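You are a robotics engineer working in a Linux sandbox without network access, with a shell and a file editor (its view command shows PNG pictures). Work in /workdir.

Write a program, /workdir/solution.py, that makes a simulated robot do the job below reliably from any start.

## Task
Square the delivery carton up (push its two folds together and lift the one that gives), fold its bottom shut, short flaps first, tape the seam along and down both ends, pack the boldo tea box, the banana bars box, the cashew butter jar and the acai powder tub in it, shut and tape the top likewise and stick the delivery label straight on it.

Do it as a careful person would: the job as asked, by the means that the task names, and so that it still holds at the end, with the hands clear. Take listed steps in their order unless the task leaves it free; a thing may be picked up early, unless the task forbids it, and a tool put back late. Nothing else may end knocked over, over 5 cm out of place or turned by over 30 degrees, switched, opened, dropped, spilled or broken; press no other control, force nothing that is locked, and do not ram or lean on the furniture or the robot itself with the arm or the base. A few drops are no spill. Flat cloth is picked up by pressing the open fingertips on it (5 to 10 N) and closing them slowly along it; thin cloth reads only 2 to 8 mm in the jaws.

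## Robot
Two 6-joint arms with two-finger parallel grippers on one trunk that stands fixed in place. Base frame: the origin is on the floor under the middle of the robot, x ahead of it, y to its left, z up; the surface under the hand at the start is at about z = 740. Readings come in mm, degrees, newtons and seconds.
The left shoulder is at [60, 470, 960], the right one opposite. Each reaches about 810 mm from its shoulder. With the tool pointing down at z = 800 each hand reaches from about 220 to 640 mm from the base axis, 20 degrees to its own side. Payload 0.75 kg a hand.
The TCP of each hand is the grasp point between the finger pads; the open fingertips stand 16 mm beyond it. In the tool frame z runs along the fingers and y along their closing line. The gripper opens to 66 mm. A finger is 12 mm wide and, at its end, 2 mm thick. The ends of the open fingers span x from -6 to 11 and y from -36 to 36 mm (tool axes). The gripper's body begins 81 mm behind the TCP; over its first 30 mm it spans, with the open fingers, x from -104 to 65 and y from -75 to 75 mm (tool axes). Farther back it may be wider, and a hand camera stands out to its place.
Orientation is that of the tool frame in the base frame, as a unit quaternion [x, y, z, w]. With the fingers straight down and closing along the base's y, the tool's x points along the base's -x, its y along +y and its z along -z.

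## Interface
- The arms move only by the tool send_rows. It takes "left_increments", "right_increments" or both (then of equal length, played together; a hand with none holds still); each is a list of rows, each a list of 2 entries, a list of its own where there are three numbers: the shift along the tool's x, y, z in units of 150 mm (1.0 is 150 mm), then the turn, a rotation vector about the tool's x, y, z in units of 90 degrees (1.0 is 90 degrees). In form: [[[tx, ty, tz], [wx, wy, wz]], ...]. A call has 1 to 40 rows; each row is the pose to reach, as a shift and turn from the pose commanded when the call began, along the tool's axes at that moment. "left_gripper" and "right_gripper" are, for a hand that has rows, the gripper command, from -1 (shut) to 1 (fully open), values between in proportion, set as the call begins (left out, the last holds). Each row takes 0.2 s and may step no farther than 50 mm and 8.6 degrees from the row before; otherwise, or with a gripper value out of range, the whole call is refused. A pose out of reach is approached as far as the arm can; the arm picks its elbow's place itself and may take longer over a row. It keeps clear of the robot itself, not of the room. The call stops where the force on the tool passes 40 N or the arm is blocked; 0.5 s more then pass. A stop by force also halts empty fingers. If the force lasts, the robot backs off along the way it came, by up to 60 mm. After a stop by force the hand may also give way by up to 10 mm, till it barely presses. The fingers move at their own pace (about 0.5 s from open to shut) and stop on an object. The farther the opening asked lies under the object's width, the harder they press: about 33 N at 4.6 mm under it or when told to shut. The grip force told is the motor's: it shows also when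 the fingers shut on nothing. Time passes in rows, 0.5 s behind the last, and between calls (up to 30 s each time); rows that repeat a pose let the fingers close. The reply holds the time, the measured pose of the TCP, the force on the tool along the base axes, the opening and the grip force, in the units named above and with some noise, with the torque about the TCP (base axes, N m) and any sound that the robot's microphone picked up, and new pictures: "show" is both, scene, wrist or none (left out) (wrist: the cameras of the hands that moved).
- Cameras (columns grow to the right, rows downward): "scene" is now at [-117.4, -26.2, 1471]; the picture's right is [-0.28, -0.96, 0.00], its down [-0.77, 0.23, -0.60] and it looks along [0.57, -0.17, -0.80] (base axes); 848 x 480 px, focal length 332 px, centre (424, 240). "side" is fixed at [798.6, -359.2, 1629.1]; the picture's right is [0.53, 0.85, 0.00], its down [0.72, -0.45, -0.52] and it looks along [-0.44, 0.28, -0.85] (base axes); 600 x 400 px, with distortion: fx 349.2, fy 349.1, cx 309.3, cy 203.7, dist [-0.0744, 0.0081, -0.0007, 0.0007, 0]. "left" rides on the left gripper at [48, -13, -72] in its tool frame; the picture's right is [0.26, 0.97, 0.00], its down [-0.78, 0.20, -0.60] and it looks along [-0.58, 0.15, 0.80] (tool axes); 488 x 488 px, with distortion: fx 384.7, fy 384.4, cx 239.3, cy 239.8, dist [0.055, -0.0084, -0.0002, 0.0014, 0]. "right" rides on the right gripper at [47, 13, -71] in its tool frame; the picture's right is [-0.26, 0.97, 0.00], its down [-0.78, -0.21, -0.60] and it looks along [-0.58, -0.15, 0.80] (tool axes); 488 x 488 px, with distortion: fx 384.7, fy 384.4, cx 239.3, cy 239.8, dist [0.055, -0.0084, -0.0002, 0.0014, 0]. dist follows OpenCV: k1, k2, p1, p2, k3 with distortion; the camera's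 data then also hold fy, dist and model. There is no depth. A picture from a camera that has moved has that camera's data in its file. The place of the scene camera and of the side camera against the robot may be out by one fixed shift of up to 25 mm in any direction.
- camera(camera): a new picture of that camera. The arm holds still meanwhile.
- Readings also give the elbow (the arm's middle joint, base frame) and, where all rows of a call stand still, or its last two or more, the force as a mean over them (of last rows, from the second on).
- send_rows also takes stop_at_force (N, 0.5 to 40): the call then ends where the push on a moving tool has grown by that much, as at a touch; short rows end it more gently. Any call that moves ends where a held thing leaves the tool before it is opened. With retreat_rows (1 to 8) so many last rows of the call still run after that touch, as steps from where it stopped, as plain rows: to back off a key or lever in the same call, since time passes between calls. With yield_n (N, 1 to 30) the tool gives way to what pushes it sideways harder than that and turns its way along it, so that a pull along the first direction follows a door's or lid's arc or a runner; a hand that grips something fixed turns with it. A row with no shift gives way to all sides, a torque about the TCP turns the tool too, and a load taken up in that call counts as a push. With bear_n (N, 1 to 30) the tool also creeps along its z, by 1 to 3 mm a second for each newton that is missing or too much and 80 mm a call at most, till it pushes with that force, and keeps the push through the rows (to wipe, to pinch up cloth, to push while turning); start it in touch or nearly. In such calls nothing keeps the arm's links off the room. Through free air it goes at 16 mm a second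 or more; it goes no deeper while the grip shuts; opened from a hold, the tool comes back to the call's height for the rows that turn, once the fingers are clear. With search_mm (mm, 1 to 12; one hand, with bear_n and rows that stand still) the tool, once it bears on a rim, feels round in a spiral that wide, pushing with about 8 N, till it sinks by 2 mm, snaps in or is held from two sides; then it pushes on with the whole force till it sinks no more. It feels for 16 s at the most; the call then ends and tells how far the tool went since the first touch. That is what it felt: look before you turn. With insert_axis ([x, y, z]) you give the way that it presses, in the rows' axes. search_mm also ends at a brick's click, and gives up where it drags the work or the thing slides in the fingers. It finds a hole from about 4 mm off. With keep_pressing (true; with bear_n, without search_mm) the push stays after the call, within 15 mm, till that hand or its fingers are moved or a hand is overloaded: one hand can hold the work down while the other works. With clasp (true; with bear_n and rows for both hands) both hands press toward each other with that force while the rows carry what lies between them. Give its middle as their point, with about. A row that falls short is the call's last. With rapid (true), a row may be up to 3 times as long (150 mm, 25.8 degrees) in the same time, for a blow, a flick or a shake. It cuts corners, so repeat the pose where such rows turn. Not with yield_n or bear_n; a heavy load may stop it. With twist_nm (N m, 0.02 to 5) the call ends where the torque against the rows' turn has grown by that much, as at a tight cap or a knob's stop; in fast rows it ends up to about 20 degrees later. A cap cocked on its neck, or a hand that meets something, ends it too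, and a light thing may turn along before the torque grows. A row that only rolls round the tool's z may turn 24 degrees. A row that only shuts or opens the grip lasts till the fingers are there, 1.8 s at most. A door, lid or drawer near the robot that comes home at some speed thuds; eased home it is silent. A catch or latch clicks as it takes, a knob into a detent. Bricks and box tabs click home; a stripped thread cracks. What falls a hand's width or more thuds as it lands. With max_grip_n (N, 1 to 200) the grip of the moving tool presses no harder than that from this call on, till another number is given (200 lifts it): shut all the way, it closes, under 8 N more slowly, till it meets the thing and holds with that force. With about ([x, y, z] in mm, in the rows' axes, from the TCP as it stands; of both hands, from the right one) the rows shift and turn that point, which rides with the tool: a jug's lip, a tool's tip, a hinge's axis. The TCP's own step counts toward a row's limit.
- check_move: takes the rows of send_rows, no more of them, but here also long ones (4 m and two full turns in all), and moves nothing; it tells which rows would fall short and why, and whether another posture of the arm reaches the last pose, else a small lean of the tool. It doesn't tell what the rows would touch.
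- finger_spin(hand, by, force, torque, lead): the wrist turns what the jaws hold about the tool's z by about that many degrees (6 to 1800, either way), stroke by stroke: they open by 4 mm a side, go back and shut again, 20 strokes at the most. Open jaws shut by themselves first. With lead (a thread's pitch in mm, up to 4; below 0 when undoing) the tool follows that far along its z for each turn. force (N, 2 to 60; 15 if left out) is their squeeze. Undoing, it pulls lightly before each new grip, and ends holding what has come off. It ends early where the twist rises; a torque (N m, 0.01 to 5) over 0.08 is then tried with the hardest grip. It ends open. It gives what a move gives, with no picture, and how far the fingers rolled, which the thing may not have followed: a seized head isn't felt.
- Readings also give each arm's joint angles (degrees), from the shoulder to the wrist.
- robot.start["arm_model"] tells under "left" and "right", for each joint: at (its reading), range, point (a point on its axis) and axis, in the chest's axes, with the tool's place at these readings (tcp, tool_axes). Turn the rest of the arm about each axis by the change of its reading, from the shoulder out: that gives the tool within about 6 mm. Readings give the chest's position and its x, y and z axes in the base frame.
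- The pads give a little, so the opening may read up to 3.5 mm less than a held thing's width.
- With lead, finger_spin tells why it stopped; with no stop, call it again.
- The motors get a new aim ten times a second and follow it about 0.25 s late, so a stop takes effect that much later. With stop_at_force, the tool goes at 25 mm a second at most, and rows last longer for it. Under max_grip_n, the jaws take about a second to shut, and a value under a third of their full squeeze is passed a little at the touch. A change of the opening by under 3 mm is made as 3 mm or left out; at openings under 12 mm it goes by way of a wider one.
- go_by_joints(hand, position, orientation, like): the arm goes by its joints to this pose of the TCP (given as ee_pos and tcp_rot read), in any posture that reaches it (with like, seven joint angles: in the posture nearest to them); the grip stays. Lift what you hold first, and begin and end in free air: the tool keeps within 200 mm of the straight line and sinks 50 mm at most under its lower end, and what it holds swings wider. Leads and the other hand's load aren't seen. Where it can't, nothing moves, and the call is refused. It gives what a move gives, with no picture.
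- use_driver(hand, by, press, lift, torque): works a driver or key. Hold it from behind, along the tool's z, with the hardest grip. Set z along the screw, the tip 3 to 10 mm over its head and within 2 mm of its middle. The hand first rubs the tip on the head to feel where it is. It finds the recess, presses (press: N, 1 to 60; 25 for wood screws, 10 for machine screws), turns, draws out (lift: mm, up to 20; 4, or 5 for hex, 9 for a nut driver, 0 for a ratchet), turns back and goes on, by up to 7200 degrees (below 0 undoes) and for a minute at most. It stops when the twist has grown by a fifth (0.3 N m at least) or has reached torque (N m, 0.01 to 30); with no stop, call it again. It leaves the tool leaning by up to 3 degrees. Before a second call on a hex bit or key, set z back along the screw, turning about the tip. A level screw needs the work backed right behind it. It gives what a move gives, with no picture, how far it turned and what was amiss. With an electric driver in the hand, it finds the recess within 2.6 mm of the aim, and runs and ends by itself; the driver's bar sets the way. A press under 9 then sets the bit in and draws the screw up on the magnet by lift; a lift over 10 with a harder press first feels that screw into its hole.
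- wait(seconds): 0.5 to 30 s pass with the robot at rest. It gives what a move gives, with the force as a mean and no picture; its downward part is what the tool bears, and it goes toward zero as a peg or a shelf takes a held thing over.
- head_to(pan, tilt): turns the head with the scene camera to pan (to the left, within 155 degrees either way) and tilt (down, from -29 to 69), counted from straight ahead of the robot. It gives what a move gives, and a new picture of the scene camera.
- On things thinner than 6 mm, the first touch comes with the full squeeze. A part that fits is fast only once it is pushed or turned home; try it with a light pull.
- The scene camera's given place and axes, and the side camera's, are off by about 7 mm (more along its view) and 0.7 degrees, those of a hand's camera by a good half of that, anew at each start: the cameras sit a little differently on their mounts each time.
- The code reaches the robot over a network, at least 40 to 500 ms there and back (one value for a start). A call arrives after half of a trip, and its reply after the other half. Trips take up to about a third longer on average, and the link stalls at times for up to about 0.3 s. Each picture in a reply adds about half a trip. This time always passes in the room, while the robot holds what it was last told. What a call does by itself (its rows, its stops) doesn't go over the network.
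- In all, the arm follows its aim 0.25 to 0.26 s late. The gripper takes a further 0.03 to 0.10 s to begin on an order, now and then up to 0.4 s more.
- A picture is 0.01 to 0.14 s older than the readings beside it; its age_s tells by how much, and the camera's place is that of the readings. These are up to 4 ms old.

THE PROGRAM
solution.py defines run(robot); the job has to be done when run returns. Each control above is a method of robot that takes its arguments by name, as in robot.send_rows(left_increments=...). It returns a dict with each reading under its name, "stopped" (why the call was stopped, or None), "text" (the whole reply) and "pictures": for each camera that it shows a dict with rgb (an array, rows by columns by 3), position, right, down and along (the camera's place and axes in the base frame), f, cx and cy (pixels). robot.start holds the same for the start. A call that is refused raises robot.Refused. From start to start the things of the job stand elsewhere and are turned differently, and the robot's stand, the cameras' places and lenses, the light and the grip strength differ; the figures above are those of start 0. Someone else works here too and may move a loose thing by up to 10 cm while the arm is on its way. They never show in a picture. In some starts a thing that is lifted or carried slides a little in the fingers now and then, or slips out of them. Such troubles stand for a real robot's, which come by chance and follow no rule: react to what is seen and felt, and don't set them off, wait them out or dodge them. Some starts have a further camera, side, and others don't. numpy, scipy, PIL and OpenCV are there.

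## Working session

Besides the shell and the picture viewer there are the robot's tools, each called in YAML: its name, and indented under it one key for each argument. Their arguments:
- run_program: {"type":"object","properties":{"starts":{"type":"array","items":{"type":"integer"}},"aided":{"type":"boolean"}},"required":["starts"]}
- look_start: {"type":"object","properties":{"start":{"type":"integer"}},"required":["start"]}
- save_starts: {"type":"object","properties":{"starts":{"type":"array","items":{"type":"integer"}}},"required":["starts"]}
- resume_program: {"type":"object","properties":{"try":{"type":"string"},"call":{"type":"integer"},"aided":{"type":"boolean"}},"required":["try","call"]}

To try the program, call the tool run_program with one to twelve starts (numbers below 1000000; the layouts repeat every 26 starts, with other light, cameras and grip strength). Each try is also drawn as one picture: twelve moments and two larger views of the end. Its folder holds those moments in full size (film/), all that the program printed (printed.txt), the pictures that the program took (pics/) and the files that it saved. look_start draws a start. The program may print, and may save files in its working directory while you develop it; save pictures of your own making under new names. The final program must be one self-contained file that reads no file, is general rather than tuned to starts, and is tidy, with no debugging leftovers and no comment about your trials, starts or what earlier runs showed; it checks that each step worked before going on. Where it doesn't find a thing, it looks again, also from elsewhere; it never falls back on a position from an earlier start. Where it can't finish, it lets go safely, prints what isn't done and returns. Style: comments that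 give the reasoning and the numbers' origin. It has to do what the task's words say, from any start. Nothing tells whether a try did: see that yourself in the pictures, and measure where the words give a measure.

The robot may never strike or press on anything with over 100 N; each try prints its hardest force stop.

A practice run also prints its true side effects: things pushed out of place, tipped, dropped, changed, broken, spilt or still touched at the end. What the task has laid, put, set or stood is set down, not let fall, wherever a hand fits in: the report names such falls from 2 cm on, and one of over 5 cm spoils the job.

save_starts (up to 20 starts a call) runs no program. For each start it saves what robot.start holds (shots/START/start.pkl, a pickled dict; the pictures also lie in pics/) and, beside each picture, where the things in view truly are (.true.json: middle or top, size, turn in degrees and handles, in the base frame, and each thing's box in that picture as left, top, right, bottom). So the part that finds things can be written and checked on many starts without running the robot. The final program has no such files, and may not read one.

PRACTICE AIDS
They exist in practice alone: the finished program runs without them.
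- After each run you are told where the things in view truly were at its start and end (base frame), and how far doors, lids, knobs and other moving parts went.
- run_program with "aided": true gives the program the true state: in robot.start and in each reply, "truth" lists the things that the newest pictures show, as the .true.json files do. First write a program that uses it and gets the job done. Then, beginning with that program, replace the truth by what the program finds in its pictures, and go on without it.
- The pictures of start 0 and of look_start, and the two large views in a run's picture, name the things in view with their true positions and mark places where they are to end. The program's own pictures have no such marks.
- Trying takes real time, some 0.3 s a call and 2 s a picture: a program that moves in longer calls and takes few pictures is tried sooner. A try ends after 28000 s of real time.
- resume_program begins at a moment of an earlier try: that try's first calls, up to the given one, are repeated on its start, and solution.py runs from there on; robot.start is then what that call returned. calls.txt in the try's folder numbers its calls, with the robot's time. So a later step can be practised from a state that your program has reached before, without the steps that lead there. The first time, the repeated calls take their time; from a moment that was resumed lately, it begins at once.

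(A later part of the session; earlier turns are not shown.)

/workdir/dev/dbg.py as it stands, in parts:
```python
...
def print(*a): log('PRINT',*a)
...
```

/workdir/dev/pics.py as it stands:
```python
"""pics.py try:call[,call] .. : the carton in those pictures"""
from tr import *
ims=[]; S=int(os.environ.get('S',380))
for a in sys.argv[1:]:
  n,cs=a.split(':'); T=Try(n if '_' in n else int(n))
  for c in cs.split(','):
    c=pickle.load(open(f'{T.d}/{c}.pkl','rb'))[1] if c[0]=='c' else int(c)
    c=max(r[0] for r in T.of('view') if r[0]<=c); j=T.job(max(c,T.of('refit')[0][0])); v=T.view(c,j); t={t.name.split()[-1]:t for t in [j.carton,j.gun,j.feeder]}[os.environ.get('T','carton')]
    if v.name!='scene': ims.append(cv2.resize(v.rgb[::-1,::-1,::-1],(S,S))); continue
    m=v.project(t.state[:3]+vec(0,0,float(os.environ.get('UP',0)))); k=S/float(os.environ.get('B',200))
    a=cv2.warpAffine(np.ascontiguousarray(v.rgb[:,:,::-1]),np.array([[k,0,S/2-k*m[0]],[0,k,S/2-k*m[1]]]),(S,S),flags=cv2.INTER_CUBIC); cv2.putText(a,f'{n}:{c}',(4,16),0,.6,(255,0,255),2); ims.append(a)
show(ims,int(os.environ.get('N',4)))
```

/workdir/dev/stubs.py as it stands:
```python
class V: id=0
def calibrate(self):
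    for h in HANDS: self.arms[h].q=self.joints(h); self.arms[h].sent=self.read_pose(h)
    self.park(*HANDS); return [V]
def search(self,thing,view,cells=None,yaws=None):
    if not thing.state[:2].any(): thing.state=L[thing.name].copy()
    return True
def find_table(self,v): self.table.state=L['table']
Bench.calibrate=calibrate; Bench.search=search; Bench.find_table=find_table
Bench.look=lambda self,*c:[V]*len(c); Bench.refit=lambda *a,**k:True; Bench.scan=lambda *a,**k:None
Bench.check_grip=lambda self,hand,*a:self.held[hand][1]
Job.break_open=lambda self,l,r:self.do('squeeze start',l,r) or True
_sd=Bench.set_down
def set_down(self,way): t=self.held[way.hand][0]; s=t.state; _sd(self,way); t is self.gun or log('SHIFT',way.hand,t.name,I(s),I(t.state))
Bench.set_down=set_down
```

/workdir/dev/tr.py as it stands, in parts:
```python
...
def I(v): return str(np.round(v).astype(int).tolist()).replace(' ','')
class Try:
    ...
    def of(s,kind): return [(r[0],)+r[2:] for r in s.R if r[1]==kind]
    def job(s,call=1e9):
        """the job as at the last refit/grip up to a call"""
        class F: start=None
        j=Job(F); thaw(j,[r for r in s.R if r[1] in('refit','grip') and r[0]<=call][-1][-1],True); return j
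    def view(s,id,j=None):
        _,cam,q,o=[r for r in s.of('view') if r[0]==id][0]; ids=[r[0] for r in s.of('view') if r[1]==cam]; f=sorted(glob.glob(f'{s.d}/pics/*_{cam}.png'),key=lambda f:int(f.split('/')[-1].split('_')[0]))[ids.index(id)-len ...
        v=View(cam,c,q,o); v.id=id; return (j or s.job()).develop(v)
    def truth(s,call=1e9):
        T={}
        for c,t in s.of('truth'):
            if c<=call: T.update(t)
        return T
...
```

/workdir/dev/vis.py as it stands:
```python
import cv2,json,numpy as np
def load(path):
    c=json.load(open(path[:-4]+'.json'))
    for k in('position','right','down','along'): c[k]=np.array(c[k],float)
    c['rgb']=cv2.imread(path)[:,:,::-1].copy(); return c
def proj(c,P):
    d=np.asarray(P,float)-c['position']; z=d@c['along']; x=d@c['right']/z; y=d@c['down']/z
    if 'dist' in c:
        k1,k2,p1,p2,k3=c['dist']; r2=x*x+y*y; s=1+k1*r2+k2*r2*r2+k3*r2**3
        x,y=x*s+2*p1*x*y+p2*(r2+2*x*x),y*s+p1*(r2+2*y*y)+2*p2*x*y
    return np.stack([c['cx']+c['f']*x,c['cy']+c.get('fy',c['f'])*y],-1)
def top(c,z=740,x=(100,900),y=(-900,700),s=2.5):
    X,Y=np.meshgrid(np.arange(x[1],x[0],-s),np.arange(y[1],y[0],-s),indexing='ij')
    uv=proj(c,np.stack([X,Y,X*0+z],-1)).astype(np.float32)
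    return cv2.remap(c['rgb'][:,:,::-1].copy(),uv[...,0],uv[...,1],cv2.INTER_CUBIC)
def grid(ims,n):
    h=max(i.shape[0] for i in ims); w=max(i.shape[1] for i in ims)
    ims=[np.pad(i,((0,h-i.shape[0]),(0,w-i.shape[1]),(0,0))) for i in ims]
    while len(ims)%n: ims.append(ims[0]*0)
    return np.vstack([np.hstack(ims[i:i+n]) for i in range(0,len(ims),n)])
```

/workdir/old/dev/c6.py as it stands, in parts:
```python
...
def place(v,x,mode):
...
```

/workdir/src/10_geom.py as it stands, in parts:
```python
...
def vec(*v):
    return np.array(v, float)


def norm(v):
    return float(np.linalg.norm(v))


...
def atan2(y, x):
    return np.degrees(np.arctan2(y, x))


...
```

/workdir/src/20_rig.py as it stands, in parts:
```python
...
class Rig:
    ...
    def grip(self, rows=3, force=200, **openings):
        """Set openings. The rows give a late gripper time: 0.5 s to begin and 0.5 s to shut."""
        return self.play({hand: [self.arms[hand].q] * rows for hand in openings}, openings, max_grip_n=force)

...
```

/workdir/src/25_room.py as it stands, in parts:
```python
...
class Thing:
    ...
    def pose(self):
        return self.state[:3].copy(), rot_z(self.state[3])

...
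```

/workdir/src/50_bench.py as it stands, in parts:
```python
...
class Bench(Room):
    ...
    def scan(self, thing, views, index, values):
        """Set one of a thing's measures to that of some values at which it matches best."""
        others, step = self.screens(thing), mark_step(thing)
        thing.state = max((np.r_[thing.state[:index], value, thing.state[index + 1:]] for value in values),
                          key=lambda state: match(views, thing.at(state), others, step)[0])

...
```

```bash
cd /workdir; cat > dev/hist.py <<'E'
"""hist.py try word [from to] : a thing's true states over a try"""
from tr import *
T=Try(sys.argv[1] if '_' in sys.argv[1] else int(sys.argv[1])); last=None; a,b=(list(map(int,sys.argv[3:5]))+[0,1e9][len(sys.argv)-3:]); out=[]
for c,t in T.of('truth'):
    v=next((v for n,v in t.items() if n.endswith(sys.argv[2])),None)
    if v and a<=c<=b and (last is None or norm(vec(*v['centre'])-last['centre'])>3 or abs(v['tilt']-last['tilt'])>2 or abs(v['yaw']-last['yaw'])>2): out.append('%d:%s y%d t%d'%(c,I(v['centre']),v['yaw'],v['tilt'])); last=v
print(*out,sep='; ')
E
cd dev; python3 hist.py 081_start8 tub; python3 hist.py 081_start0 "tea box" 0 345; python3 hist.py 078_start3 "bars box" 0 90;  python3 hist.py 075_start2 "delivery carton" 120 145; cd ..; W=130 ./lg 8 '== 9' 12; grep -h -B4 -A3 "held thing left" runs/008_start0/log.txt runs/011_start0/log.txt | cut -c1-200
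```

```text
1:[329,262,777] y134 t0; 485:[300,287,777] y-133 t0; 501:[300,287,821] y-133 t0; 503:[327,-115,816] y-147 t0; 504:[336,-112,816] y-146 t1; 505:[328,-111,811] y-146 t1; 506:[329,-112,778] y-146 t0; 522:[330,-113,821] y-147 t0; 524:[444,-249,981] y-97 t1; 528:[442,-249,976] y-96 t0; 529:[441,-250,860] y-96 t1; 530:[442,-249,857] y-96 t0; 531:[443,-250,781] y-97 t1; 544:[447,-109,781] y-98 t1; 712:[448,-112,781] y-98 t0; 718:[394,-89,781] y-86 t0
1:[259,185,770] y67 t0; 343:[263,183,770] y67 t0; 344:[287,167,770] y68 t0; 345:[306,154,770] y68 t0
1:[524,-2,761] y-13 t0; 80:[492,39,761] y-14 t0; 81:[482,51,761] y-15 t0; 82:[473,63,761] y-15 t0
120:[448,-148,742] y-88 t0; 121:[445,-151,742] y-88 t0; 133:[468,-64,900] y154 t93; 135:[471,-64,873] y154 t92; 137:[473,-61,866] y154 t90; 144:[549,-71,867] y132 t90
--- /workdir/runs/081_start8
== 9 pack the acai powder tub #473 t753 real 1875
    see acai powder tub [478, 479] 0.31 [325,263,740,0] d[-1,0,0,0]
  #480 t764 over L m[-2,2,0] F[1,2,3] o66 
  #483 t767 down L m[-2,1,-1] F[-2,4,5] o66 C[459,-212,792] y-26 t90 T:0,0,0,-1 
  ! 485 send_rows ['stopped in row 3 (left hand): the held thing left the tool
  EXC Trouble: a move was stopped: stopped in row 3 (left hand): the held thing left the tool < lose_track:353 < play:383 < move:4
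  RECOVER
    see carton [489] 0.47 [428,-281,843,-27,2,0,-3,0,90] d[0,0,0,0,1,0,0,0,0]
    see leaflet [489] 0.52 [696,-222,738,3] d[0,1,0,0]
    see label feeder [489] 0.53 [667,162,739,15] d[1,1,0,0]
    see tape gun [489] 0.34 [469,-517,767,18] d[0,1,0,0]
    see acai powder tub [489] -0.17 [324,264,740,0] NO
   R #3 t4 p [ 379.9 -265.7  815.4] miss [-0.1 -0.7 -0.6] [-0.1  0.1  0. ] F [2. 2. 4.] q [ 33  21 113   0  47  32] o 66.0
   L #4 t5 p [416.1  49.5 859.7] miss [ 1.1 -0.5 -0.3] [-0.  -0.1 -0.1] F [-10.  11.   0.] q [50 46 56  0 78 35] o 66.0
   L #5 t6 p [416.7  51.4 765.7] miss [ 1.7  1.4 -2.3] [-0.1  0.1 -0.1] F [ 0. -2.  3.] q [50 54 61  0 66 34] o 66.0
   L #6 t9 p [415.9  52.  764.3] miss [ 0.9  2.  -3.7] [ 0.   0.1 -0.2] F [-2.  1.  2.] q [50 54 61  0 66 34] o 44.2
  ! 7 send_rows ['stopped in row 6 (left hand): the held thing left the tool; the commanded pose is now the measured one'] stopped in row 6 (left hand): the held thing left the tool; the commanded pos
    rig.go('left',[(vec(415,50,870),R),(vec(430,300,870),R),(vec(430,300,769),R)]); rep(rig,'left')
    ~~~~~~^^^^^^^^^^^^^^^^^^^^^^^^^^^^^^^^^^^^^^^^^^^^^^^^^^^^^^^^^^^^^^^^^^^^^^^^
  File "solution.py", line 317, in go
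--
    self.lose_track(tracks, reply["stopped"])
    ~~~~~~~~~~~~~~~^^^^^^^^^^^^^^^^^^^^^^^^^^
  File "solution.py", line 253, in lose_track
    raise Trouble(f"a move was stopped: {why}")
<run_path>.Trouble: a move was stopped: stopped in row 6 (left hand): the held thing left the tool; the commanded pose is now the measured one

END calls 7 real 19
--
   R #3 t4 p [ 379.8 -265.5  816. ] miss [-0.2 -0.5 -0. ] [0.  0.2 0. ] F [1. 1. 3.] q [ 33  20 113   0  47  32] o 66.0
   L #5 t6 p [414.4  52.2 856.4] miss [-0.6  2.2 -3.6] [0.3 0.5 0.2] F [ 0. -1.  3.] q [50 46 57  0 77 35] o 66.0
   L #6 t7 p [414.8  52.1 762.9] miss [-0.2  2.1 -1.1] [ 0.   0.4 -0.1] F [ 0. -0.  4.] q [50 54 61  0 65 34] o 66.0
   L #7 t10 p [414.9  52.  761.7] miss [-0.1  2.  -2.3] [0.1 0.5 0. ] F [-6.  7.  4.] q [50 54 61  0 65 34] o 43.8
  ! 8 send_rows ['stopped in row 5 (left hand): the held thing left the tool; the commanded pose is now the measured one'] stopped in row 5 (left hand): the held thing left the tool; the commanded pos
<run_path>.Trouble: a move was stopped: stopped in row 5 (left hand): the held thing left the tool; the commanded pose is now the measured one
  File "solution.py", line 427, in run
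  File "solution.py", line 323, in go
  File "solution.py", line 320, in move
```

```bash
cd /workdir; cat src/35_fit.py; sed -n 1,75p src/30_sight.py
```

```text
# ------------------------------------------------- finding shapes in pictures
def edge_marks(parts, eye, step):
    """Marks on the edges that face an eye: each one's part, and its place and direction in that part's axes."""
    marks = []
    for index, part in enumerate(parts):
        e, half = (eye - part.middle) @ part.axes, part.half
        if part.round:
            a = np.linspace(0, 360, max(12, int(6.3 * half[0] / step)), endpoint=False)
            out = np.c_[cos(a), sin(a), 0 * a]
            for end in (-1, 1):
                keep = out[(out @ e > half[0]) | (end * e[2] > half[2])]
                marks.append((index, keep * half[0] + end * half[2] * Z, keep @ rot_z(90)))
                side = rot_z(atan2(e[1], e[0]) + end * acos(half[0] / norm(e[:2]))) @ X * half[0]
                marks.append((index, side + np.outer(spread(half[2], step), Z), Z))
            continue
        for a, sb, sc in itertools.product(range(3), (-1, 1), (-1, 1)):
            b, c = (a + 1) % 3, (a + 2) % 3
            faces = int(sb * e[b] > half[b]) + int(sc * e[c] > half[c])
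            # On a board the inner edge lies too near the outline to be told from it.
            if half[a] > 3 and (faces == 1 or faces == 2 and min(half[b], half[c]) > 3):
                along = spread(half[a], step)
                at = np.empty((len(along), 3))
                at[:, a], at[:, b], at[:, c] = along, sb * half[b], sc * half[c]
                marks.append((index, at, np.eye(3)[a]))
    return (np.concatenate([np.full(len(at), index) for index, at, _ in marks]), np.vstack([m[1] for m in marks]),
            np.vstack([np.broadcast_to(way, at.shape) for _, at, way in marks]))


def spread(half, step):
    count = max(1, int(2 * half / step))
    return (2 * np.arange(count) + 1 - count) * half / count


def trace(parts, index, at):
    middle, axes, _ = stacked(parts)
    return middle[index] + np.einsum("nij,nj->ni", axes[index], at)


def normals(view, points, ahead):
    way = view.project(ahead) - view.project(points)
    return way[..., ::-1] * (1, -1) / (np.linalg.norm(way, axis=-1, keepdims=True) + 1e-9)


def seen_marks(view, parts, others, step):
    index, at, way = edge_marks(parts, view.eye, step)
    points = trace(parts, index, at)
    seen = view.shows(points, parts + others)
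    return index[seen], at[seen], points[seen], normals(view, points, trace(parts, index, at + way))[seen]


def match(views, parts, others, step, shifts=np.zeros((1, 3))):
    """From 0 to about 0.8, how well the edges of a shape that show agree with views, at each of some shifts."""
    score, count = np.zeros(len(shifts)), 6
    for view in views:
        _, _, points, n = seen_marks(view, parts, others, step)
        wanted = np.c_[n[:, 0] ** 2 - n[:, 1] ** 2, 2 * n[:, 0] * n[:, 1]]
        score += (look_up(view.grain, view.project(points + shifts[:, None])) * wanted).sum((1, 2))
        count += len(points)
    return score / count


def paint(view, parts, shifts=np.zeros((1, 3))):
    """How much of a shape has its colours in a view, at each of some shifts; what an arm hides counts half."""
    scores = []
    for part in parts:
        if part.colour:
            spots = np.array([(0.75 * cos(a), 0.75 * sin(a), 1) for a in range(20, 360, 45)])
            points = part.middle + (spots * part.half * (1 if part.round else (1.15, 1.15, 1))) @ part.axes.T
            points = points + shifts[:, None]
            scores.append(np.where(view.shows(points), view.likeness(points, part.colour), 0.3).mean(1))
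    return np.mean(scores, 0) if scores else np.full(len(shifts), 0.3)


def snap(view, pixels, n, reach):
    """How far along each normal the best edge within reach (pixels) lies, and how plain it is."""
    t = np.linspace(-1.3, 1.3, 41)
    at = np.float32(pixels[:, None] + (n * reach[:, None])[:, None] * t[:, None])
    slope = np.linalg.norm(np.gradient(cv2.remap(view.contrast, at, None, cv2.INTER_CUBIC), axis=1), axis=2)
    slope = slope / (reach * (t[1] - t[0]))[:, None]
    peaks = np.pad((slope[:, 1:-1] >= slope[:, :-2]) & (slope[:, 1:-1] > slope[:, 2:]), ((0, 0), (1, 1)))
    plain = peaks * slope / (slope + 6)
    best = (plain * np.exp(-1.2 * t * t)).argmax(1)
    return t[best] * reach, plain[np.arange(len(best)), best]


def fit(shape, state, doubt, views, others, step, reaches=(9, 6, 4)):
    """The state, within its doubt, at which a shape's edges lie on those in the views."""
    steps = np.diag(doubt)[np.flatnonzero(doubt)]
    x = np.zeros(len(steps))
    for reach in reaches:
        parts = shape(state + x @ steps)
        nudged = [shape(state + x @ steps + 0.01 * one) for one in steps]
        rows = []
        for view in views:
            index, at, points, n = seen_marks(view, parts, others, step)
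            if len(points):
                pixels, mm = view.project(points), (points - view.eye) @ view.axes[:, 2] / view.focal[0]
                off, plain = snap(view, pixels, n, reach / mm)
                slopes = [((view.project(trace(moved, index, at)) - pixels) * n).sum(1) * mm * 100 for moved in nudged]
                rows.append(np.column_stack([off * mm, plain, *slopes]))
        if not rows:
            break
        rows = np.vstack(rows)
        off, plain, J, dx = rows[:, 0], rows[:, 1], rows[:, 2:], np.zeros(len(x))
        for scale in (reach, reach / 2, reach / 3, reach / 3):
            weights = plain / (1 + ((off - J @ dx) / scale) ** 2) ** 2 / 6
            dx = np.linalg.solve(J.T * weights @ J + np.eye(len(x)), J.T @ (weights * off) - x)
        x = x + dx
    return state + x @ steps


def sweep(shape, state, view, others, step, cells, yaws):
    """The few likeliest of the states with these places (x, y) and yaws, best first."""
    tried = []
    for yaw in yaws:
        parts = shape(np.r_[0, 0, state[2], yaw, state[4:]])
        colour = paint(view, parts, cells @ np.eye(2, 3))
        left = np.argsort(-colour)[:300 if np.ptp(colour) else None]
        for _ in range(6):  # what shows of the edges is much the same within 150 mm
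            if len(left) and colour[left[0]] > 0.5 * colour.max():
                home = cells[left[0]]
                near = np.abs(cells[left] - home).max(1) < 150 + 50 * (len(left) > 300)
                group, left = left[near], left[~near]
                there = placed(parts, (np.r_[home, 0], np.eye(3)))
                score = 0.5 * colour[group] + match([view], there, others, step, (cells[group] - home) @ np.eye(2, 3))
                tried.append((score.max(), np.r_[cells[group[score.argmax()]], state[2], yaw, state[4:]]))
    best = []
    for _, state in sorted(tried, key=lambda one: -one[0]):
        if len(best) < 4 and all(np.abs(state - other).max() > 20 for other in best):
            best.append(state)
    return best


def cells_round(middle, half, step):
    return np.stack(np.meshgrid(*(m + spread(h, step) for m, h in zip(middle, np.broadcast_to(half, 2)))), -1).reshape(-1, 2)


# --------------------------------------------------------------- calibration
# What is unknown at a start, with its likely size: for each arm the six joints'
# zeros, and for each camera its shift and turn along its own axes.
DOUBT = {"left": vec(1, 1, 1, 2, 2, 2, 3, 3, 6, 0.5, 0.5, 0.5), "scene": vec(*[1] * 6, 15, 15, 18, 0.7, 0.7, 0.7)}
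DOUBT["right"] = DOUBT["left"]
# Postures that look at the table's far middle, picked from many so that the zeros come out surest.
TOUR = {"left": [(27, 29, 66, 64, 66, 26), (27, 19, 73, 32, 87, 3), (56, 45, 61, -38, 47, 7),
                 (74, 50, 60, -83, 70, -112), (93, -25, 146, -54, 73, 28), (92, -35, 150, -106, 51, -97),
                 (3, -40, 140, -97, -64, -139), (5, 0, 148, -79, -76, 147), (74, 42, 65, 104, -61, 47),
                 (77, 43, 67, 132, -65, -125)],
        "right": [(-29, -25, 141, 59, 86, -41), (-40, -23, 146, 72, 97, -21), (35, 18, 77, 41, 46, 93),
                  (55, 47, 58, -52, 93, 10), (64, 36, 63, -59, 74, -77), (100, -17, 133, -93, 76, -80),
                  (93, -17, 156, -60, 83, 47), (-18, 10, 113, -121, -83, 133), (83, -43, 157, 72, -53, 70),
                  (60, 42, 63, 140, -67, -79)]}

# The tones of things less the table's, measured in pictures under many lights.
COLOURS = {"white": (0, -0.03, 0), "card": (-0.62, 0.55, 0.06), "green": (-0.5, -0.06, 0.4),
           "yellow": (-0.25, 0.85, 0.2), "brown": (-1, 1.03, -0.04), "purple": (-0.48, -0.18, -0.5),
           "orange": (-0.45, 1.1, 0.2), "black": (-1.7, -0.08, -0.02), "print": (-0.63, 0.71, 0.04)}


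class View:
    """A picture and its camera, whose given place is corrected by the calibration."""

    def __init__(self, name, picture, joints, openings=None):
        self.name, self.rgb, self.joints, self.openings = name, picture["rgb"], joints, openings
        axes = np.column_stack([picture[axis] for axis in ("right", "down", "along")])
        self.given = vec(*picture["position"]), Rotation.from_matrix(axes).as_matrix()
        self.eye, self.axes = self.given
        self.focal = vec(picture["f"], picture.get("fy", picture["f"]))
        self.centre = vec(picture["cx"], picture["cy"]) - 0.5  # counted from the first pixel's middle
        self.dist = vec(*picture.get("dist", np.zeros(5)))
        self.arms = np.full(self.rgb.shape[:2], np.inf, np.float32)  # how far off an arm is, where one shows
        self.white = np.zeros(3)

    def correct(self, errors):
        zero, shift, tilt = np.split(errors[self.name], (6, 9))
        self.eye, self.axes = self.given[0] + self.given[1] @ shift, self.given[1] @ turn(tilt)
        if self.name in HANDS:
            q = self.joints[self.name]
            (p0, R0), (p, R) = forward(self.name, q), forward(self.name, q + zero)
            self.eye, self.axes = p + R @ R0.T @ (self.eye - p0), R @ R0.T @ self.axes
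        return self

    def project(self, points):
        d = (points - self.eye) @ self.axes
        x, y = np.moveaxis(np.clip(d[..., :2] / np.maximum(d[..., 2:], 1), -1.6, 1.6), -1, 0)
        k1, k2, p1, p2, k3 = self.dist
        r = x * x + y * y
        s = 1 + r * (k1 + r * (k2 + r * k3)) + 2 * (p1 * y + p2 * x)
        return np.stack([x * s + p2 * r, y * s + p1 * r], -1) * self.focal + self.centre

    def rays(self, pixels):
        xy = cv2.undistortPoints(((pixels - self.centre) / self.focal)[:, None], np.eye(3), self.dist)[:, 0]
        rays = np.c_[xy, np.ones(len(xy))] @ self.axes.T
        return rays / np.linalg.norm(rays, axis=1, keepdims=True)

    def cover(self, spheres):
        """Mark what an arm hides."""
        middles, radii = spheres[:, :3], spheres[:, 3]
        depth = (middles - self.eye) @ self.axes[:, 2]
        far = np.linalg.norm(middles - self.eye, axis=1)
        for k in np.argsort(-far):
            if depth[k] > 0.45 * far[k]:
                size = (1.15 * radii[k] + 2) * self.focal[0] * far[k] / depth[k] ** 2
                cv2.circle(self.arms, self.project(middles[k]).astype(int).tolist(), int(size + 2), far[k], -1)

    def shows(self, points, parts=()):
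        """Which points are in the picture, and neither behind an arm nor behind one of the parts."""
        seen = look_up(self.arms, self.project(points)) > np.linalg.norm(points - self.eye, axis=-1) + 15
        if parts:
            middle, axes, half = stacked(parts)
            half[[part.round for part in parts], :2] *= 0.7  # the box inside a cylinder
            start = (self.eye - middle[:, None]) @ axes
            ray = (points - self.eye) @ axes + 1e-9
```

```bash
cd /workdir; python3 - <<'E'
import cv2,glob,numpy as np
ims=[]
for r in('008','010','011'):
    f=sorted(glob.glob(f'runs/{r}_start0/film/*'))
    print(r,[x.split('/')[-1] for x in f][-4:])
    g=[x for x in f if 'end' not in x]
    ims.append(np.hstack([cv2.resize(cv2.imread(x)[130:370,200:520],(320,240)) for x in (g[0],g[-2],g[-1])]))
cv2.imwrite('v/a.png',np.vstack(ims))
E
```

```text
008 ['08_6s.png', '09_11s.png', '10_11s.png', '11_11s.png']
010 ['08_6s.png', '09_9s.png', '10_9s.png', '11_9s.png']
011 ['08_12s.png', '09_12s.png', '10_12s.png', '11_12s.png']
```

View /workdir/v/a.png

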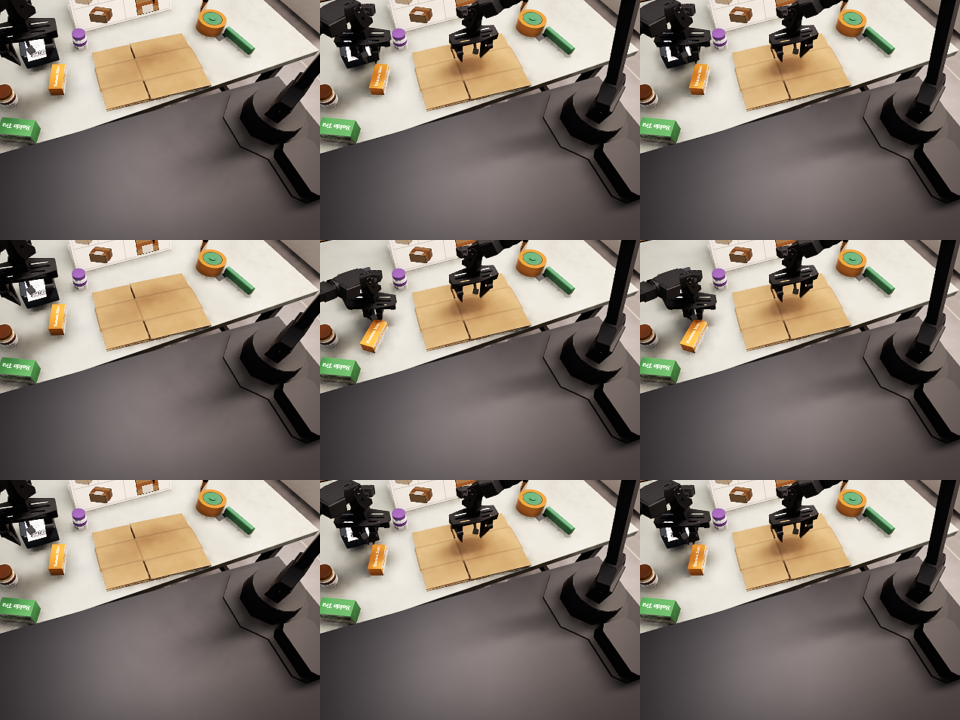

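```bash
cd /workdir
W=110 ./lg 0 '== 12' 22; W=110 ./lg 14 '== 12' 22 | tail -8; cd dev; B=170 S=320 N=4 python3 pics.py 0:712,716,719,722,724,727,729,731
```

```text
--- /workdir/runs/081_start0
== 12 stick the label on #695 t1042 real 2582
    see label feeder [699, 700] 0.55 [556,101,737,4] d[0,0,0,0]
  #701 t1052 over L m[0,2,-2] F[-1,3,4] o24 
  #705 t1055 down L m[1,2,-2] F[-4,7,5] o24 C[464,-76,792] y-28 t90 W88 B:89,?,90,90 T:90,?,90,90 
  #708 t1059 up L m[0,3,-2] F[2,-5,-6] o0 C[464,-76,792] y-28 t90 W88 B:89,?,90,90 T:90,?,90,90 
    see carton [710, 711] 0.63 [424,-142,842,-27,90,90,90,87,90] d[0,-1,0,0,0,0,0,-1,0]
  #712 t1063 over L m[2,3,-2] F[-9,8,3] o0 
  #716 t1068 lay L m[0,0,3] F[-11,8,5] o0 C[464,-77,792] y-28 t90 W88 B:89,?,90,90 T:90,?,90,90 
  #719 t1075 press R m[-5,-2,-1] F[-4,-9,20] o45 C[467,-75,792] y-28 t90 W88 B:89,?,90,90 T:90,?,90,90 
  #722 t1080 peel L m[0,1,1] F[8,-10,-6] o14 C[467,-75,792] y-28 t90 W88 B:89,?,90,90 T:90,?,90,90 
  #724 t1081 away L m[-1,0,1] F[9,-7,-6] o14 C[467,-75,792] y-28 t90 W88 B:89,?,90,90 T:90,?,90,90 
  #727 t1089 rub R m[11,-5,0] F[4,12,1] o47 C[400,-45,792] y-17 t90 W88 B:89,?,90,90 T:90,?,90,90 
  #729 t1090 away R m[-2,0,1] F[0,1,-6] o47 C[400,-45,792] y-17 t90 W88 B:89,?,90,90 T:90,?,90,90 
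END #730 t1094 real 2691
  #668 t1100 over L m[-4,-5,-2] F[-10,7,4] o0 
  #672 t1106 lay L m[1,0,4] F[-12,8,7] o0 C[511,-76,792] y-30 t90 W87 B:89,?,90,? T:90,90,90,90 
  #675 t1113 press R m[-4,-2,-1] F[-3,-4,20] o44 C[511,-76,792] y-30 t90 W87 B:89,?,90,90 T:90,90,90,90 
  #678 t1118 peel L m[1,1,2] F[11,-8,-7] o14 C[511,-76,792] y-30 t90 W87 B:89,?,90,90 T:90,90,90,90 
  #680 t1119 away L m[0,0,2] F[9,-6,-6] o14 C[511,-76,792] y-30 t90 W87 B:89,?,90,90 T:90,90,90,90 
  #683 t1128 rub R m[11,-5,0] F[5,14,2] o46 C[450,-45,792] y-22 t90 W87 B:89,?,90,90 T:90,90,90,90 
  #685 t1129 away R m[-2,0,2] F[2,2,-6] o46 C[450,-45,792] y-22 t90 W87 B:89,?,90,90 T:89,90,90,90 
END #686 t1133 real 2771
```

View /workdir/v/a.png

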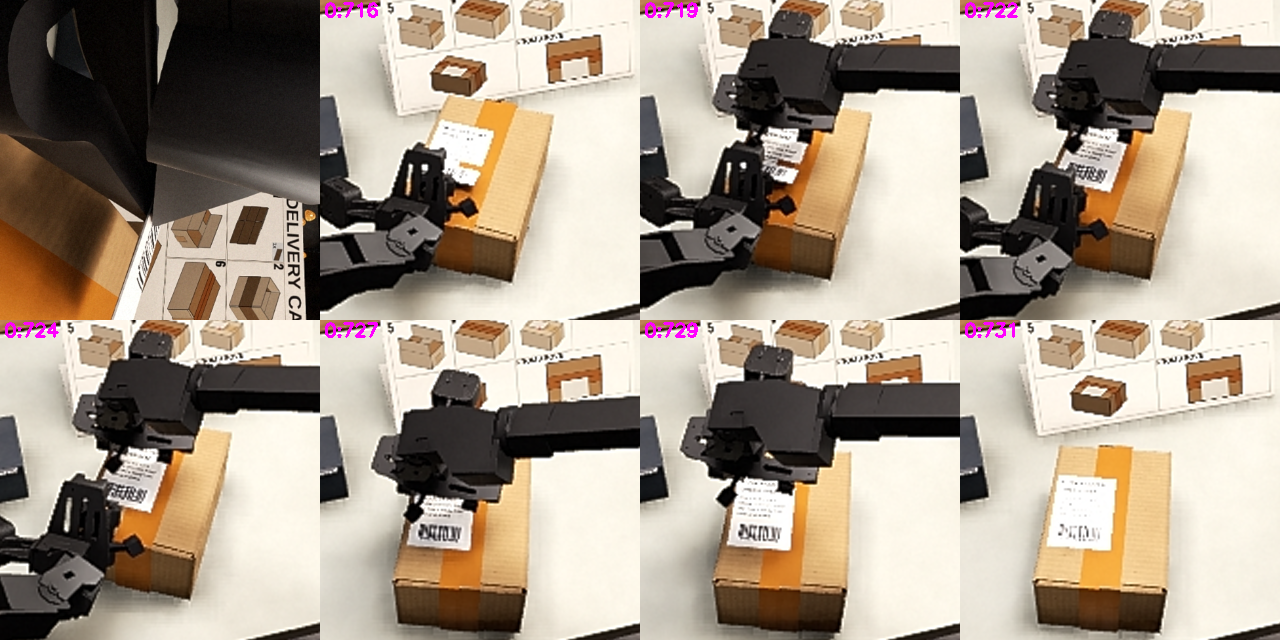

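```bash
cd /workdir; W=200 ./lg 19 '== 7' 14; cat dry.py; cd dev; T=feeder B=200 S=400 python3 pics.py 19:20,ck1,ck7
```

```text
--- /workdir/runs/081_start19
== 7 pack the banana bars box #362 t619 real 1578
  EXC Trouble: the left hand has no room or reach for its next move < choose:625 < choose:2250 < plan:1806 < pack:2110 < go:2304
  WHY left ['over', 'down', 'up'] 0 reachable of 4 []
    [('over', 590), ('down', 593), ('up', 590)]
    [('over', 590), ('down', 593), ('up', 590)]
  RECOVER
    see carton [364] 0.52 [427,-278,842,-27,2,0,0,1,90] d[0,0,0,0,0,0,0,0,0]
    see leaflet [364] 0.59 [716,-190,737,-2] d[0,1,0,0]
    see label feeder [364] 0.57 [676,162,739,8] d[1,0,0,0]
    see banana bars box [364] 0.57 [525,86,738,62] d[0,0,0,0]
    see cashew butter jar [364] 0.59 [396,185,739,0] d[0,0,0,0]
    see acai powder tub [364] 0.59 [440,283,740,0] d[-1,0,0,0]
    see tape gun [364] 0.57 [529,-522,765,5] d[5,1,0,0]
== 7 pack the banana bars box #364 t622 real 1583
#!/usr/bin/env python3
"""dry.py start..: runs solution.py on an ideal fake robot with perception stubbed; logs in /tmp/dry/N/log.txt"""
import os; os.environ['OMP_NUM_THREADS']=os.environ['OPENBLAS_NUM_THREADS']='1'
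import sys,pickle,json,glob,shutil,numpy as np
def one(s):
    G={'__name__':'sol','DRY':True}; exec(compile(open('/workdir/solution.py').read(),'/workdir/solution.py','exec'),G)
    d=f'/tmp/dry/{s}'; shutil.rmtree(d,True); os.makedirs(d); os.chdir(d); L=pickle.load(open(f'/workdir/data/layout{s}.pkl','rb'))
    class Fake:
        class Refused(Exception): pass
        def __init__(self): self.start=pickle.load(open(f'/workdir/shots/{s}/start.pkl','rb')); self.t=0; self.o={h:66 for h in G['HANDS']}
        def __getattr__(self,name):
            def f(**a):
                r=dict(self.start,truth=[],text='',stopped=None); rig=G['RIG'][0]
                self.t+=.8+.2*len(a.get('left_increments') or a.get('right_increments') or [])+a.get('seconds',0)
                for h in G['HANDS']:
                    q=rig.arms[h].q-rig.arms[h].zero; p,R=G['forward'](h,q)
                    if h+'_gripper' in a:
                        w=[getattr(t,'size',[0,20 if t is rig.gun else 3.5])[1] for t in rig.things if G['gaps_to'](p[None],t.parts)[0]<4]
                        self.o[h]=max([33*(a[h+'_gripper']+1)]+w)
                    r[h+'_opening']=self.o[h]; r[h+'_ee_pos']=p; r[h+'_tcp_rot']=G['Rotation'].from_matrix(R).as_quat(); r[h+'_joint angles']=np.insert(q,2,0)
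                r['time_s']=self.t; return r
            return f
    exec(open('/workdir/dev/stubs.py').read(),dict(G,G=G,L=L))
    G['run'](Fake()); T=open('log.txt').read().split('\n'); k=[i for i,l in enumerate(T) if l.startswith('==')][-1]
    return f'{s}: {T[k]} shifts {sum("SHIFT" in l for l in T)} | '+'\n'.join(l for l in T[k:] if l.startswith(('  EXC','  WHY','    {','    [','END','PRINT')))
if __name__=='__main__':
    from multiprocessing import Pool
    S=list(map(int,sys.argv[1:])) or range(26)
    seen=set()
    for r in (Pool(2,maxtasksperchild=1).imap(one,S) if len(S)>1 else map(one,S)):
        L=r.split('\n'); key=L[0].split('|')[1]
        print(r if key not in seen or 'EXC' not in key else L[0].split('|')[0]+'(same) '+key[-60:],flush=True); seen.add(key)
```

View /workdir/v/a.png

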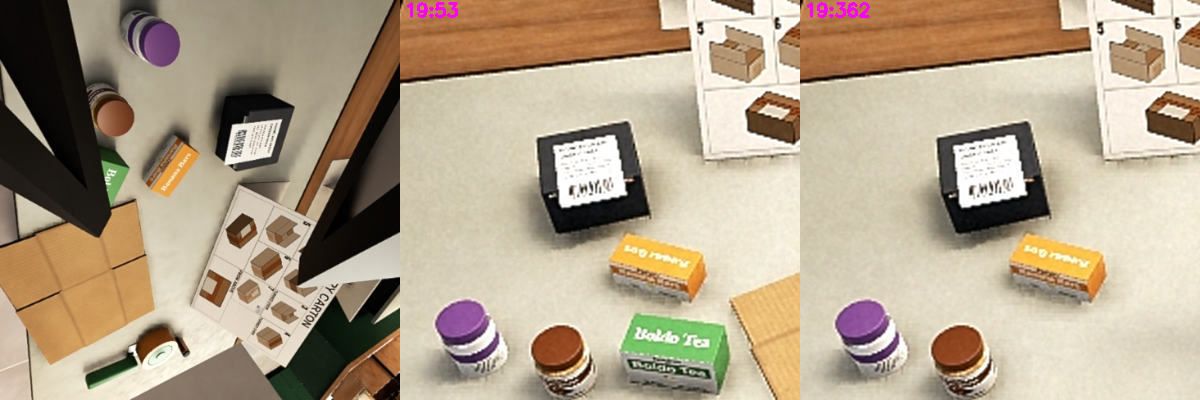

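```bash
cd /workdir; cat dev/ed.py; sed -n 75,110p src/30_sight.py; cat dev/stubs.py; grep -n "^def \|^class " src/10_geom.py | cut -d: -f2 | tr '\n' ' '
```

```text
def sub(f,*pairs):
    s=open(f).read()
    for a,b in zip(pairs[::2],pairs[1::2]):
        assert s.count(a)==1,(f,a,s.count(a)); s=s.replace(a,b)
    open(f,'w').write(s)
def cut(f,a,b,new):
    """replace from the first a up to (not including) the next b; b None = to the end"""
    s=open(f).read(); i=s.index(a); j=len(s) if b is None else s.index(b,i+1)
    open(f,'w').write(s[:i]+new+s[j:])
            ray = (points - self.eye) @ axes + 1e-9
            half = np.maximum(half - 0.7, 0.01)[:, None] * np.sign(ray)
            enter, leave = ((-half - start) / ray).max(2), ((half - start) / ray).min(2)
            seen &= ~(enter < np.minimum(leave, 0.998)).any(0)
        return seen

    @cached_property
    def tones(self):
        """Brightness, red against blue, green against both; as logarithms, so that shade shifts only the first."""
        logs = np.log(cv2.GaussianBlur(np.float32(self.rgb), None, 1.5 if self.name in HANDS else 0.7) + 16)
        return cv2.transform(logs, np.float32([[1 / 3] * 3, [1, 0, -1], [-0.5, 1, -0.5]]))

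    @cached_property
    def contrast(self):
        """The picture in shades that put an edge where it truly is, colour counting for more than shadow."""
        blurred = cv2.GaussianBlur(np.float32(self.rgb), None, 1.5 if self.name in HANDS else 0.6)
        return cv2.transform(blurred, np.float32([[0.25] * 3, [1, 0, -1], [-0.7, 1.4, -0.7]]))

    @cached_property
    def grain(self):
        """The cosine and sine of twice the angle of the edges' normal; faint or tangled edges count little."""
        gx, gy = (cv2.Sobel(self.contrast, -1, *order) / 8 for order in ((1, 0), (0, 1)))
        xx, yy, xy = (gx * gx).sum(2), (gy * gy).sum(2), (gx * gy).sum(2)
        field = np.dstack([xx - yy, 2 * xy]) / (xx + yy + 40)[..., None]
        return cv2.GaussianBlur(field, None, 3.0 if self.name in HANDS else 1.0)

    def likeness(self, points, colour):
        """From 0 to 1, how like a colour the picture is at points. Bright light pales the strong colours."""
        colour = vec(*COLOURS[colour])
        off = (look_up(self.tones, self.project(points)) - self.white - colour) / (vec(0.3, 0.1, 0.06) + abs(colour) / 4)
        return np.exp(-0.5 * (off * off).sum(-1))


def look_up(image, pixels):
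    """An image's values at pixels; 0 outside it."""
    u, v = np.moveaxis(np.rint(pixels).astype(int), -1, 0)
class V: id=0
def calibrate(self):
    for h in HANDS: self.arms[h].q=self.joints(h); self.arms[h].sent=self.read_pose(h)
    self.park(*HANDS); return [V]
def search(self,thing,view,cells=None,yaws=None):
    if not thing.state[:2].any(): thing.state=L[thing.name].copy()
    return True
def find_table(self,v): self.table.state=L['table']
Bench.calibrate=calibrate; Bench.search=search; Bench.find_table=find_table
Bench.look=lambda self,*c:[V]*len(c); Bench.refit=lambda *a,**k:True; Bench.scan=lambda *a,**k:None
Bench.check_grip=lambda self,hand,*a:self.held[hand][1]
Job.break_open=lambda self,l,r:self.do('squeeze start',l,r) or True
_sd=Bench.set_down
def set_down(self,way): t=self.held[way.hand][0]; s=t.state; _sd(self,way); t is self.gun or log('SHIFT',way.hand,t.name,I(s),I(t.state))
Bench.set_down=set_down
class Trouble(Exception) def possible(action, *arguments, **more) def vec(*v) def norm(v) def unit(v) def sin(a) def cos(a) def atan2(y, x) def acos(c) def wrap(a, period=360) def rot_x(a) def rot_y(a) def rot_z(a) def turn(v) def turn_of(R) def tool(z, y) def leaning(toward, lean, roll=0) def tip_at(p, R) def shifted(pose, by) def compose(a, b) def inverse(pose) def between(a, b, t) def block(middle, size, colour=None, axes=np.eye(3), tag=None) def drum(middle, radius, height, colour=None) def placed(parts, pose) def stacked(parts) def gaps_to(points, parts) def filling(parts) def gap_between(spheres, parts) def chain(hand, q) def forward(hand, q) def stretch(hand, pose) def posture(hand, pose, bend=1) def weight_torques(hand, q, load) 
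```

```bash
cd /workdir/dev; cat pv.py | head -12; cat > fl.py <<'E'
from tr import *
for n in sys.argv[1:]:
    T=Try(n); print(n)
    for c,name,ids,b in T.of('refit'):
        if name!='carton': continue
        j=T.job(c); k=j.carton
        if len(k.state)<9 or k.state[4:8].max()<20 or k.state[4:8].min()>80: continue
        k.state=[f for f in T.of('fitted') if f[0]==c and f[1]=='carton'][-1][2]; s=k.state.copy(); V=[T.view(i,j) for i in ids]
        for i in (5,7,4,6): j.scan(k,V,i,range(-10,111,4))
        tr=T.truth(c); e='top' if s[8]>45 else 'bottom'; A={}
        for w in('left','right','front','back'):
            t=tr['delivery carton %s %s flap'%(w,e)]; d=k.pose[1].T@(vec(*t['pivot'])-k.state[:3]); A[int(round(atan2(d[1],d[0])/90))%4]=t['now']
        print(' ',c,I(k.state[4:8]),I([A.get(i,-99) for i in range(4)]),end=' |')
    print()
E
python3 fl.py 081_start8 081_start14 081_start0
```

```text
import glob,pickle,time,sys,json,os
for f in sorted(glob.glob('/workdir/src/*.py')): exec(compile(open(f).read(),f,'exec'))
np.set_printoptions(precision=1,suppress=True,linewidth=170)
from vis import grid
def tour(d):
    E=pickle.load(open(d+'/err.pkl','rb')); V=[]; T={}
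    for n,c,q,t in pickle.load(open(d+'/tour.pkl','rb')):
        c['rgb']=cv2.imdecode(c['rgb'],1); V.append(View(n,c,q).correct(E)); T.update({k['name']:k for k in t})
    return V,T
def crop(v,P,size=300,marks=(),pad=12):
    uv=v.project(np.array(P)); c=(uv.min(0)+uv.max(0))/2; k=size/(np.ptp(uv,axis=0).max()+pad*2); M=np.array([[k,0,size/2-k*c[0]],[0,k,size/2-k*c[1]]])
    a=cv2.warpAffine(np.ascontiguousarray(v.rgb[:,:,::-1]),M,(size,size),flags=cv2.INTER_CUBIC)
081_start8
  182 [54,-6,102,2] [55,-2,98,-2] |  190 [106,98,94,-2] [91,-2,96,-2] |  202 [90,74,110,94] [90,35,95,-2] |  211 [90,94,6,98] [90,90,92,-2] |  224 [86,54,90,50] [89,53,89,51] |  228 [110,50,90,50] [89,53,89,51] |  568 [102,-2,98,2] [52,0,94,0] |  577 [102,110,90,2] [88,0,92,0] |  589 [102,82,98,2] [87,36,92,0] |  598 [90,90,18,98] [90,90,90,0] |  611 [110,54,90,46] [89,53,89,48] |  615 [86,54,86,46] [89,53,89,48] |
081_start14
  151 [54,-2,106,-2] [55,0,104,-1] |  159 [90,-2,94,-2] [91,0,93,-2] |  171 [86,82,94,2] [90,36,93,-1] |  180 [90,94,2,-2] [90,90,90,1] |  193 [86,50,90,50] [89,53,89,52] |  197 [102,46,90,50] [89,53,89,52] |  533 [106,-2,98,2] [54,0,95,0] |  541 [102,110,46,-2] [89,0,93,0] |  553 [90,98,-10,50] [89,36,93,0] |  562 [110,94,90,-2] [90,90,90,0] |  575 [110,50,90,46] [89,53,89,50] |  581 [86,46,90,50] [89,53,89,50] |
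081_start0
  182 [94,90,-2,90] [52,0,102,-1] |  192 [90,102,70,106] [90,0,95,-1] |  204 [90,78,106,58] [90,36,95,-1] |  211 [90,94,6,98] [90,90,90,-1] |  224 [106,50,90,50] [88,52,88,51] |  230 [86,50,90,50] [88,52,88,51] |  580 [106,-2,14,2] [51,0,92,0] |  588 [90,110,98,22] [88,0,93,0] |  600 [90,82,90,50] [88,36,93,0] |  609 [90,94,18,98] [90,90,90,0] |  622 [98,54,90,46] [88,52,88,50] |  626 [86,50,94,50] [88,52,88,50] |
```

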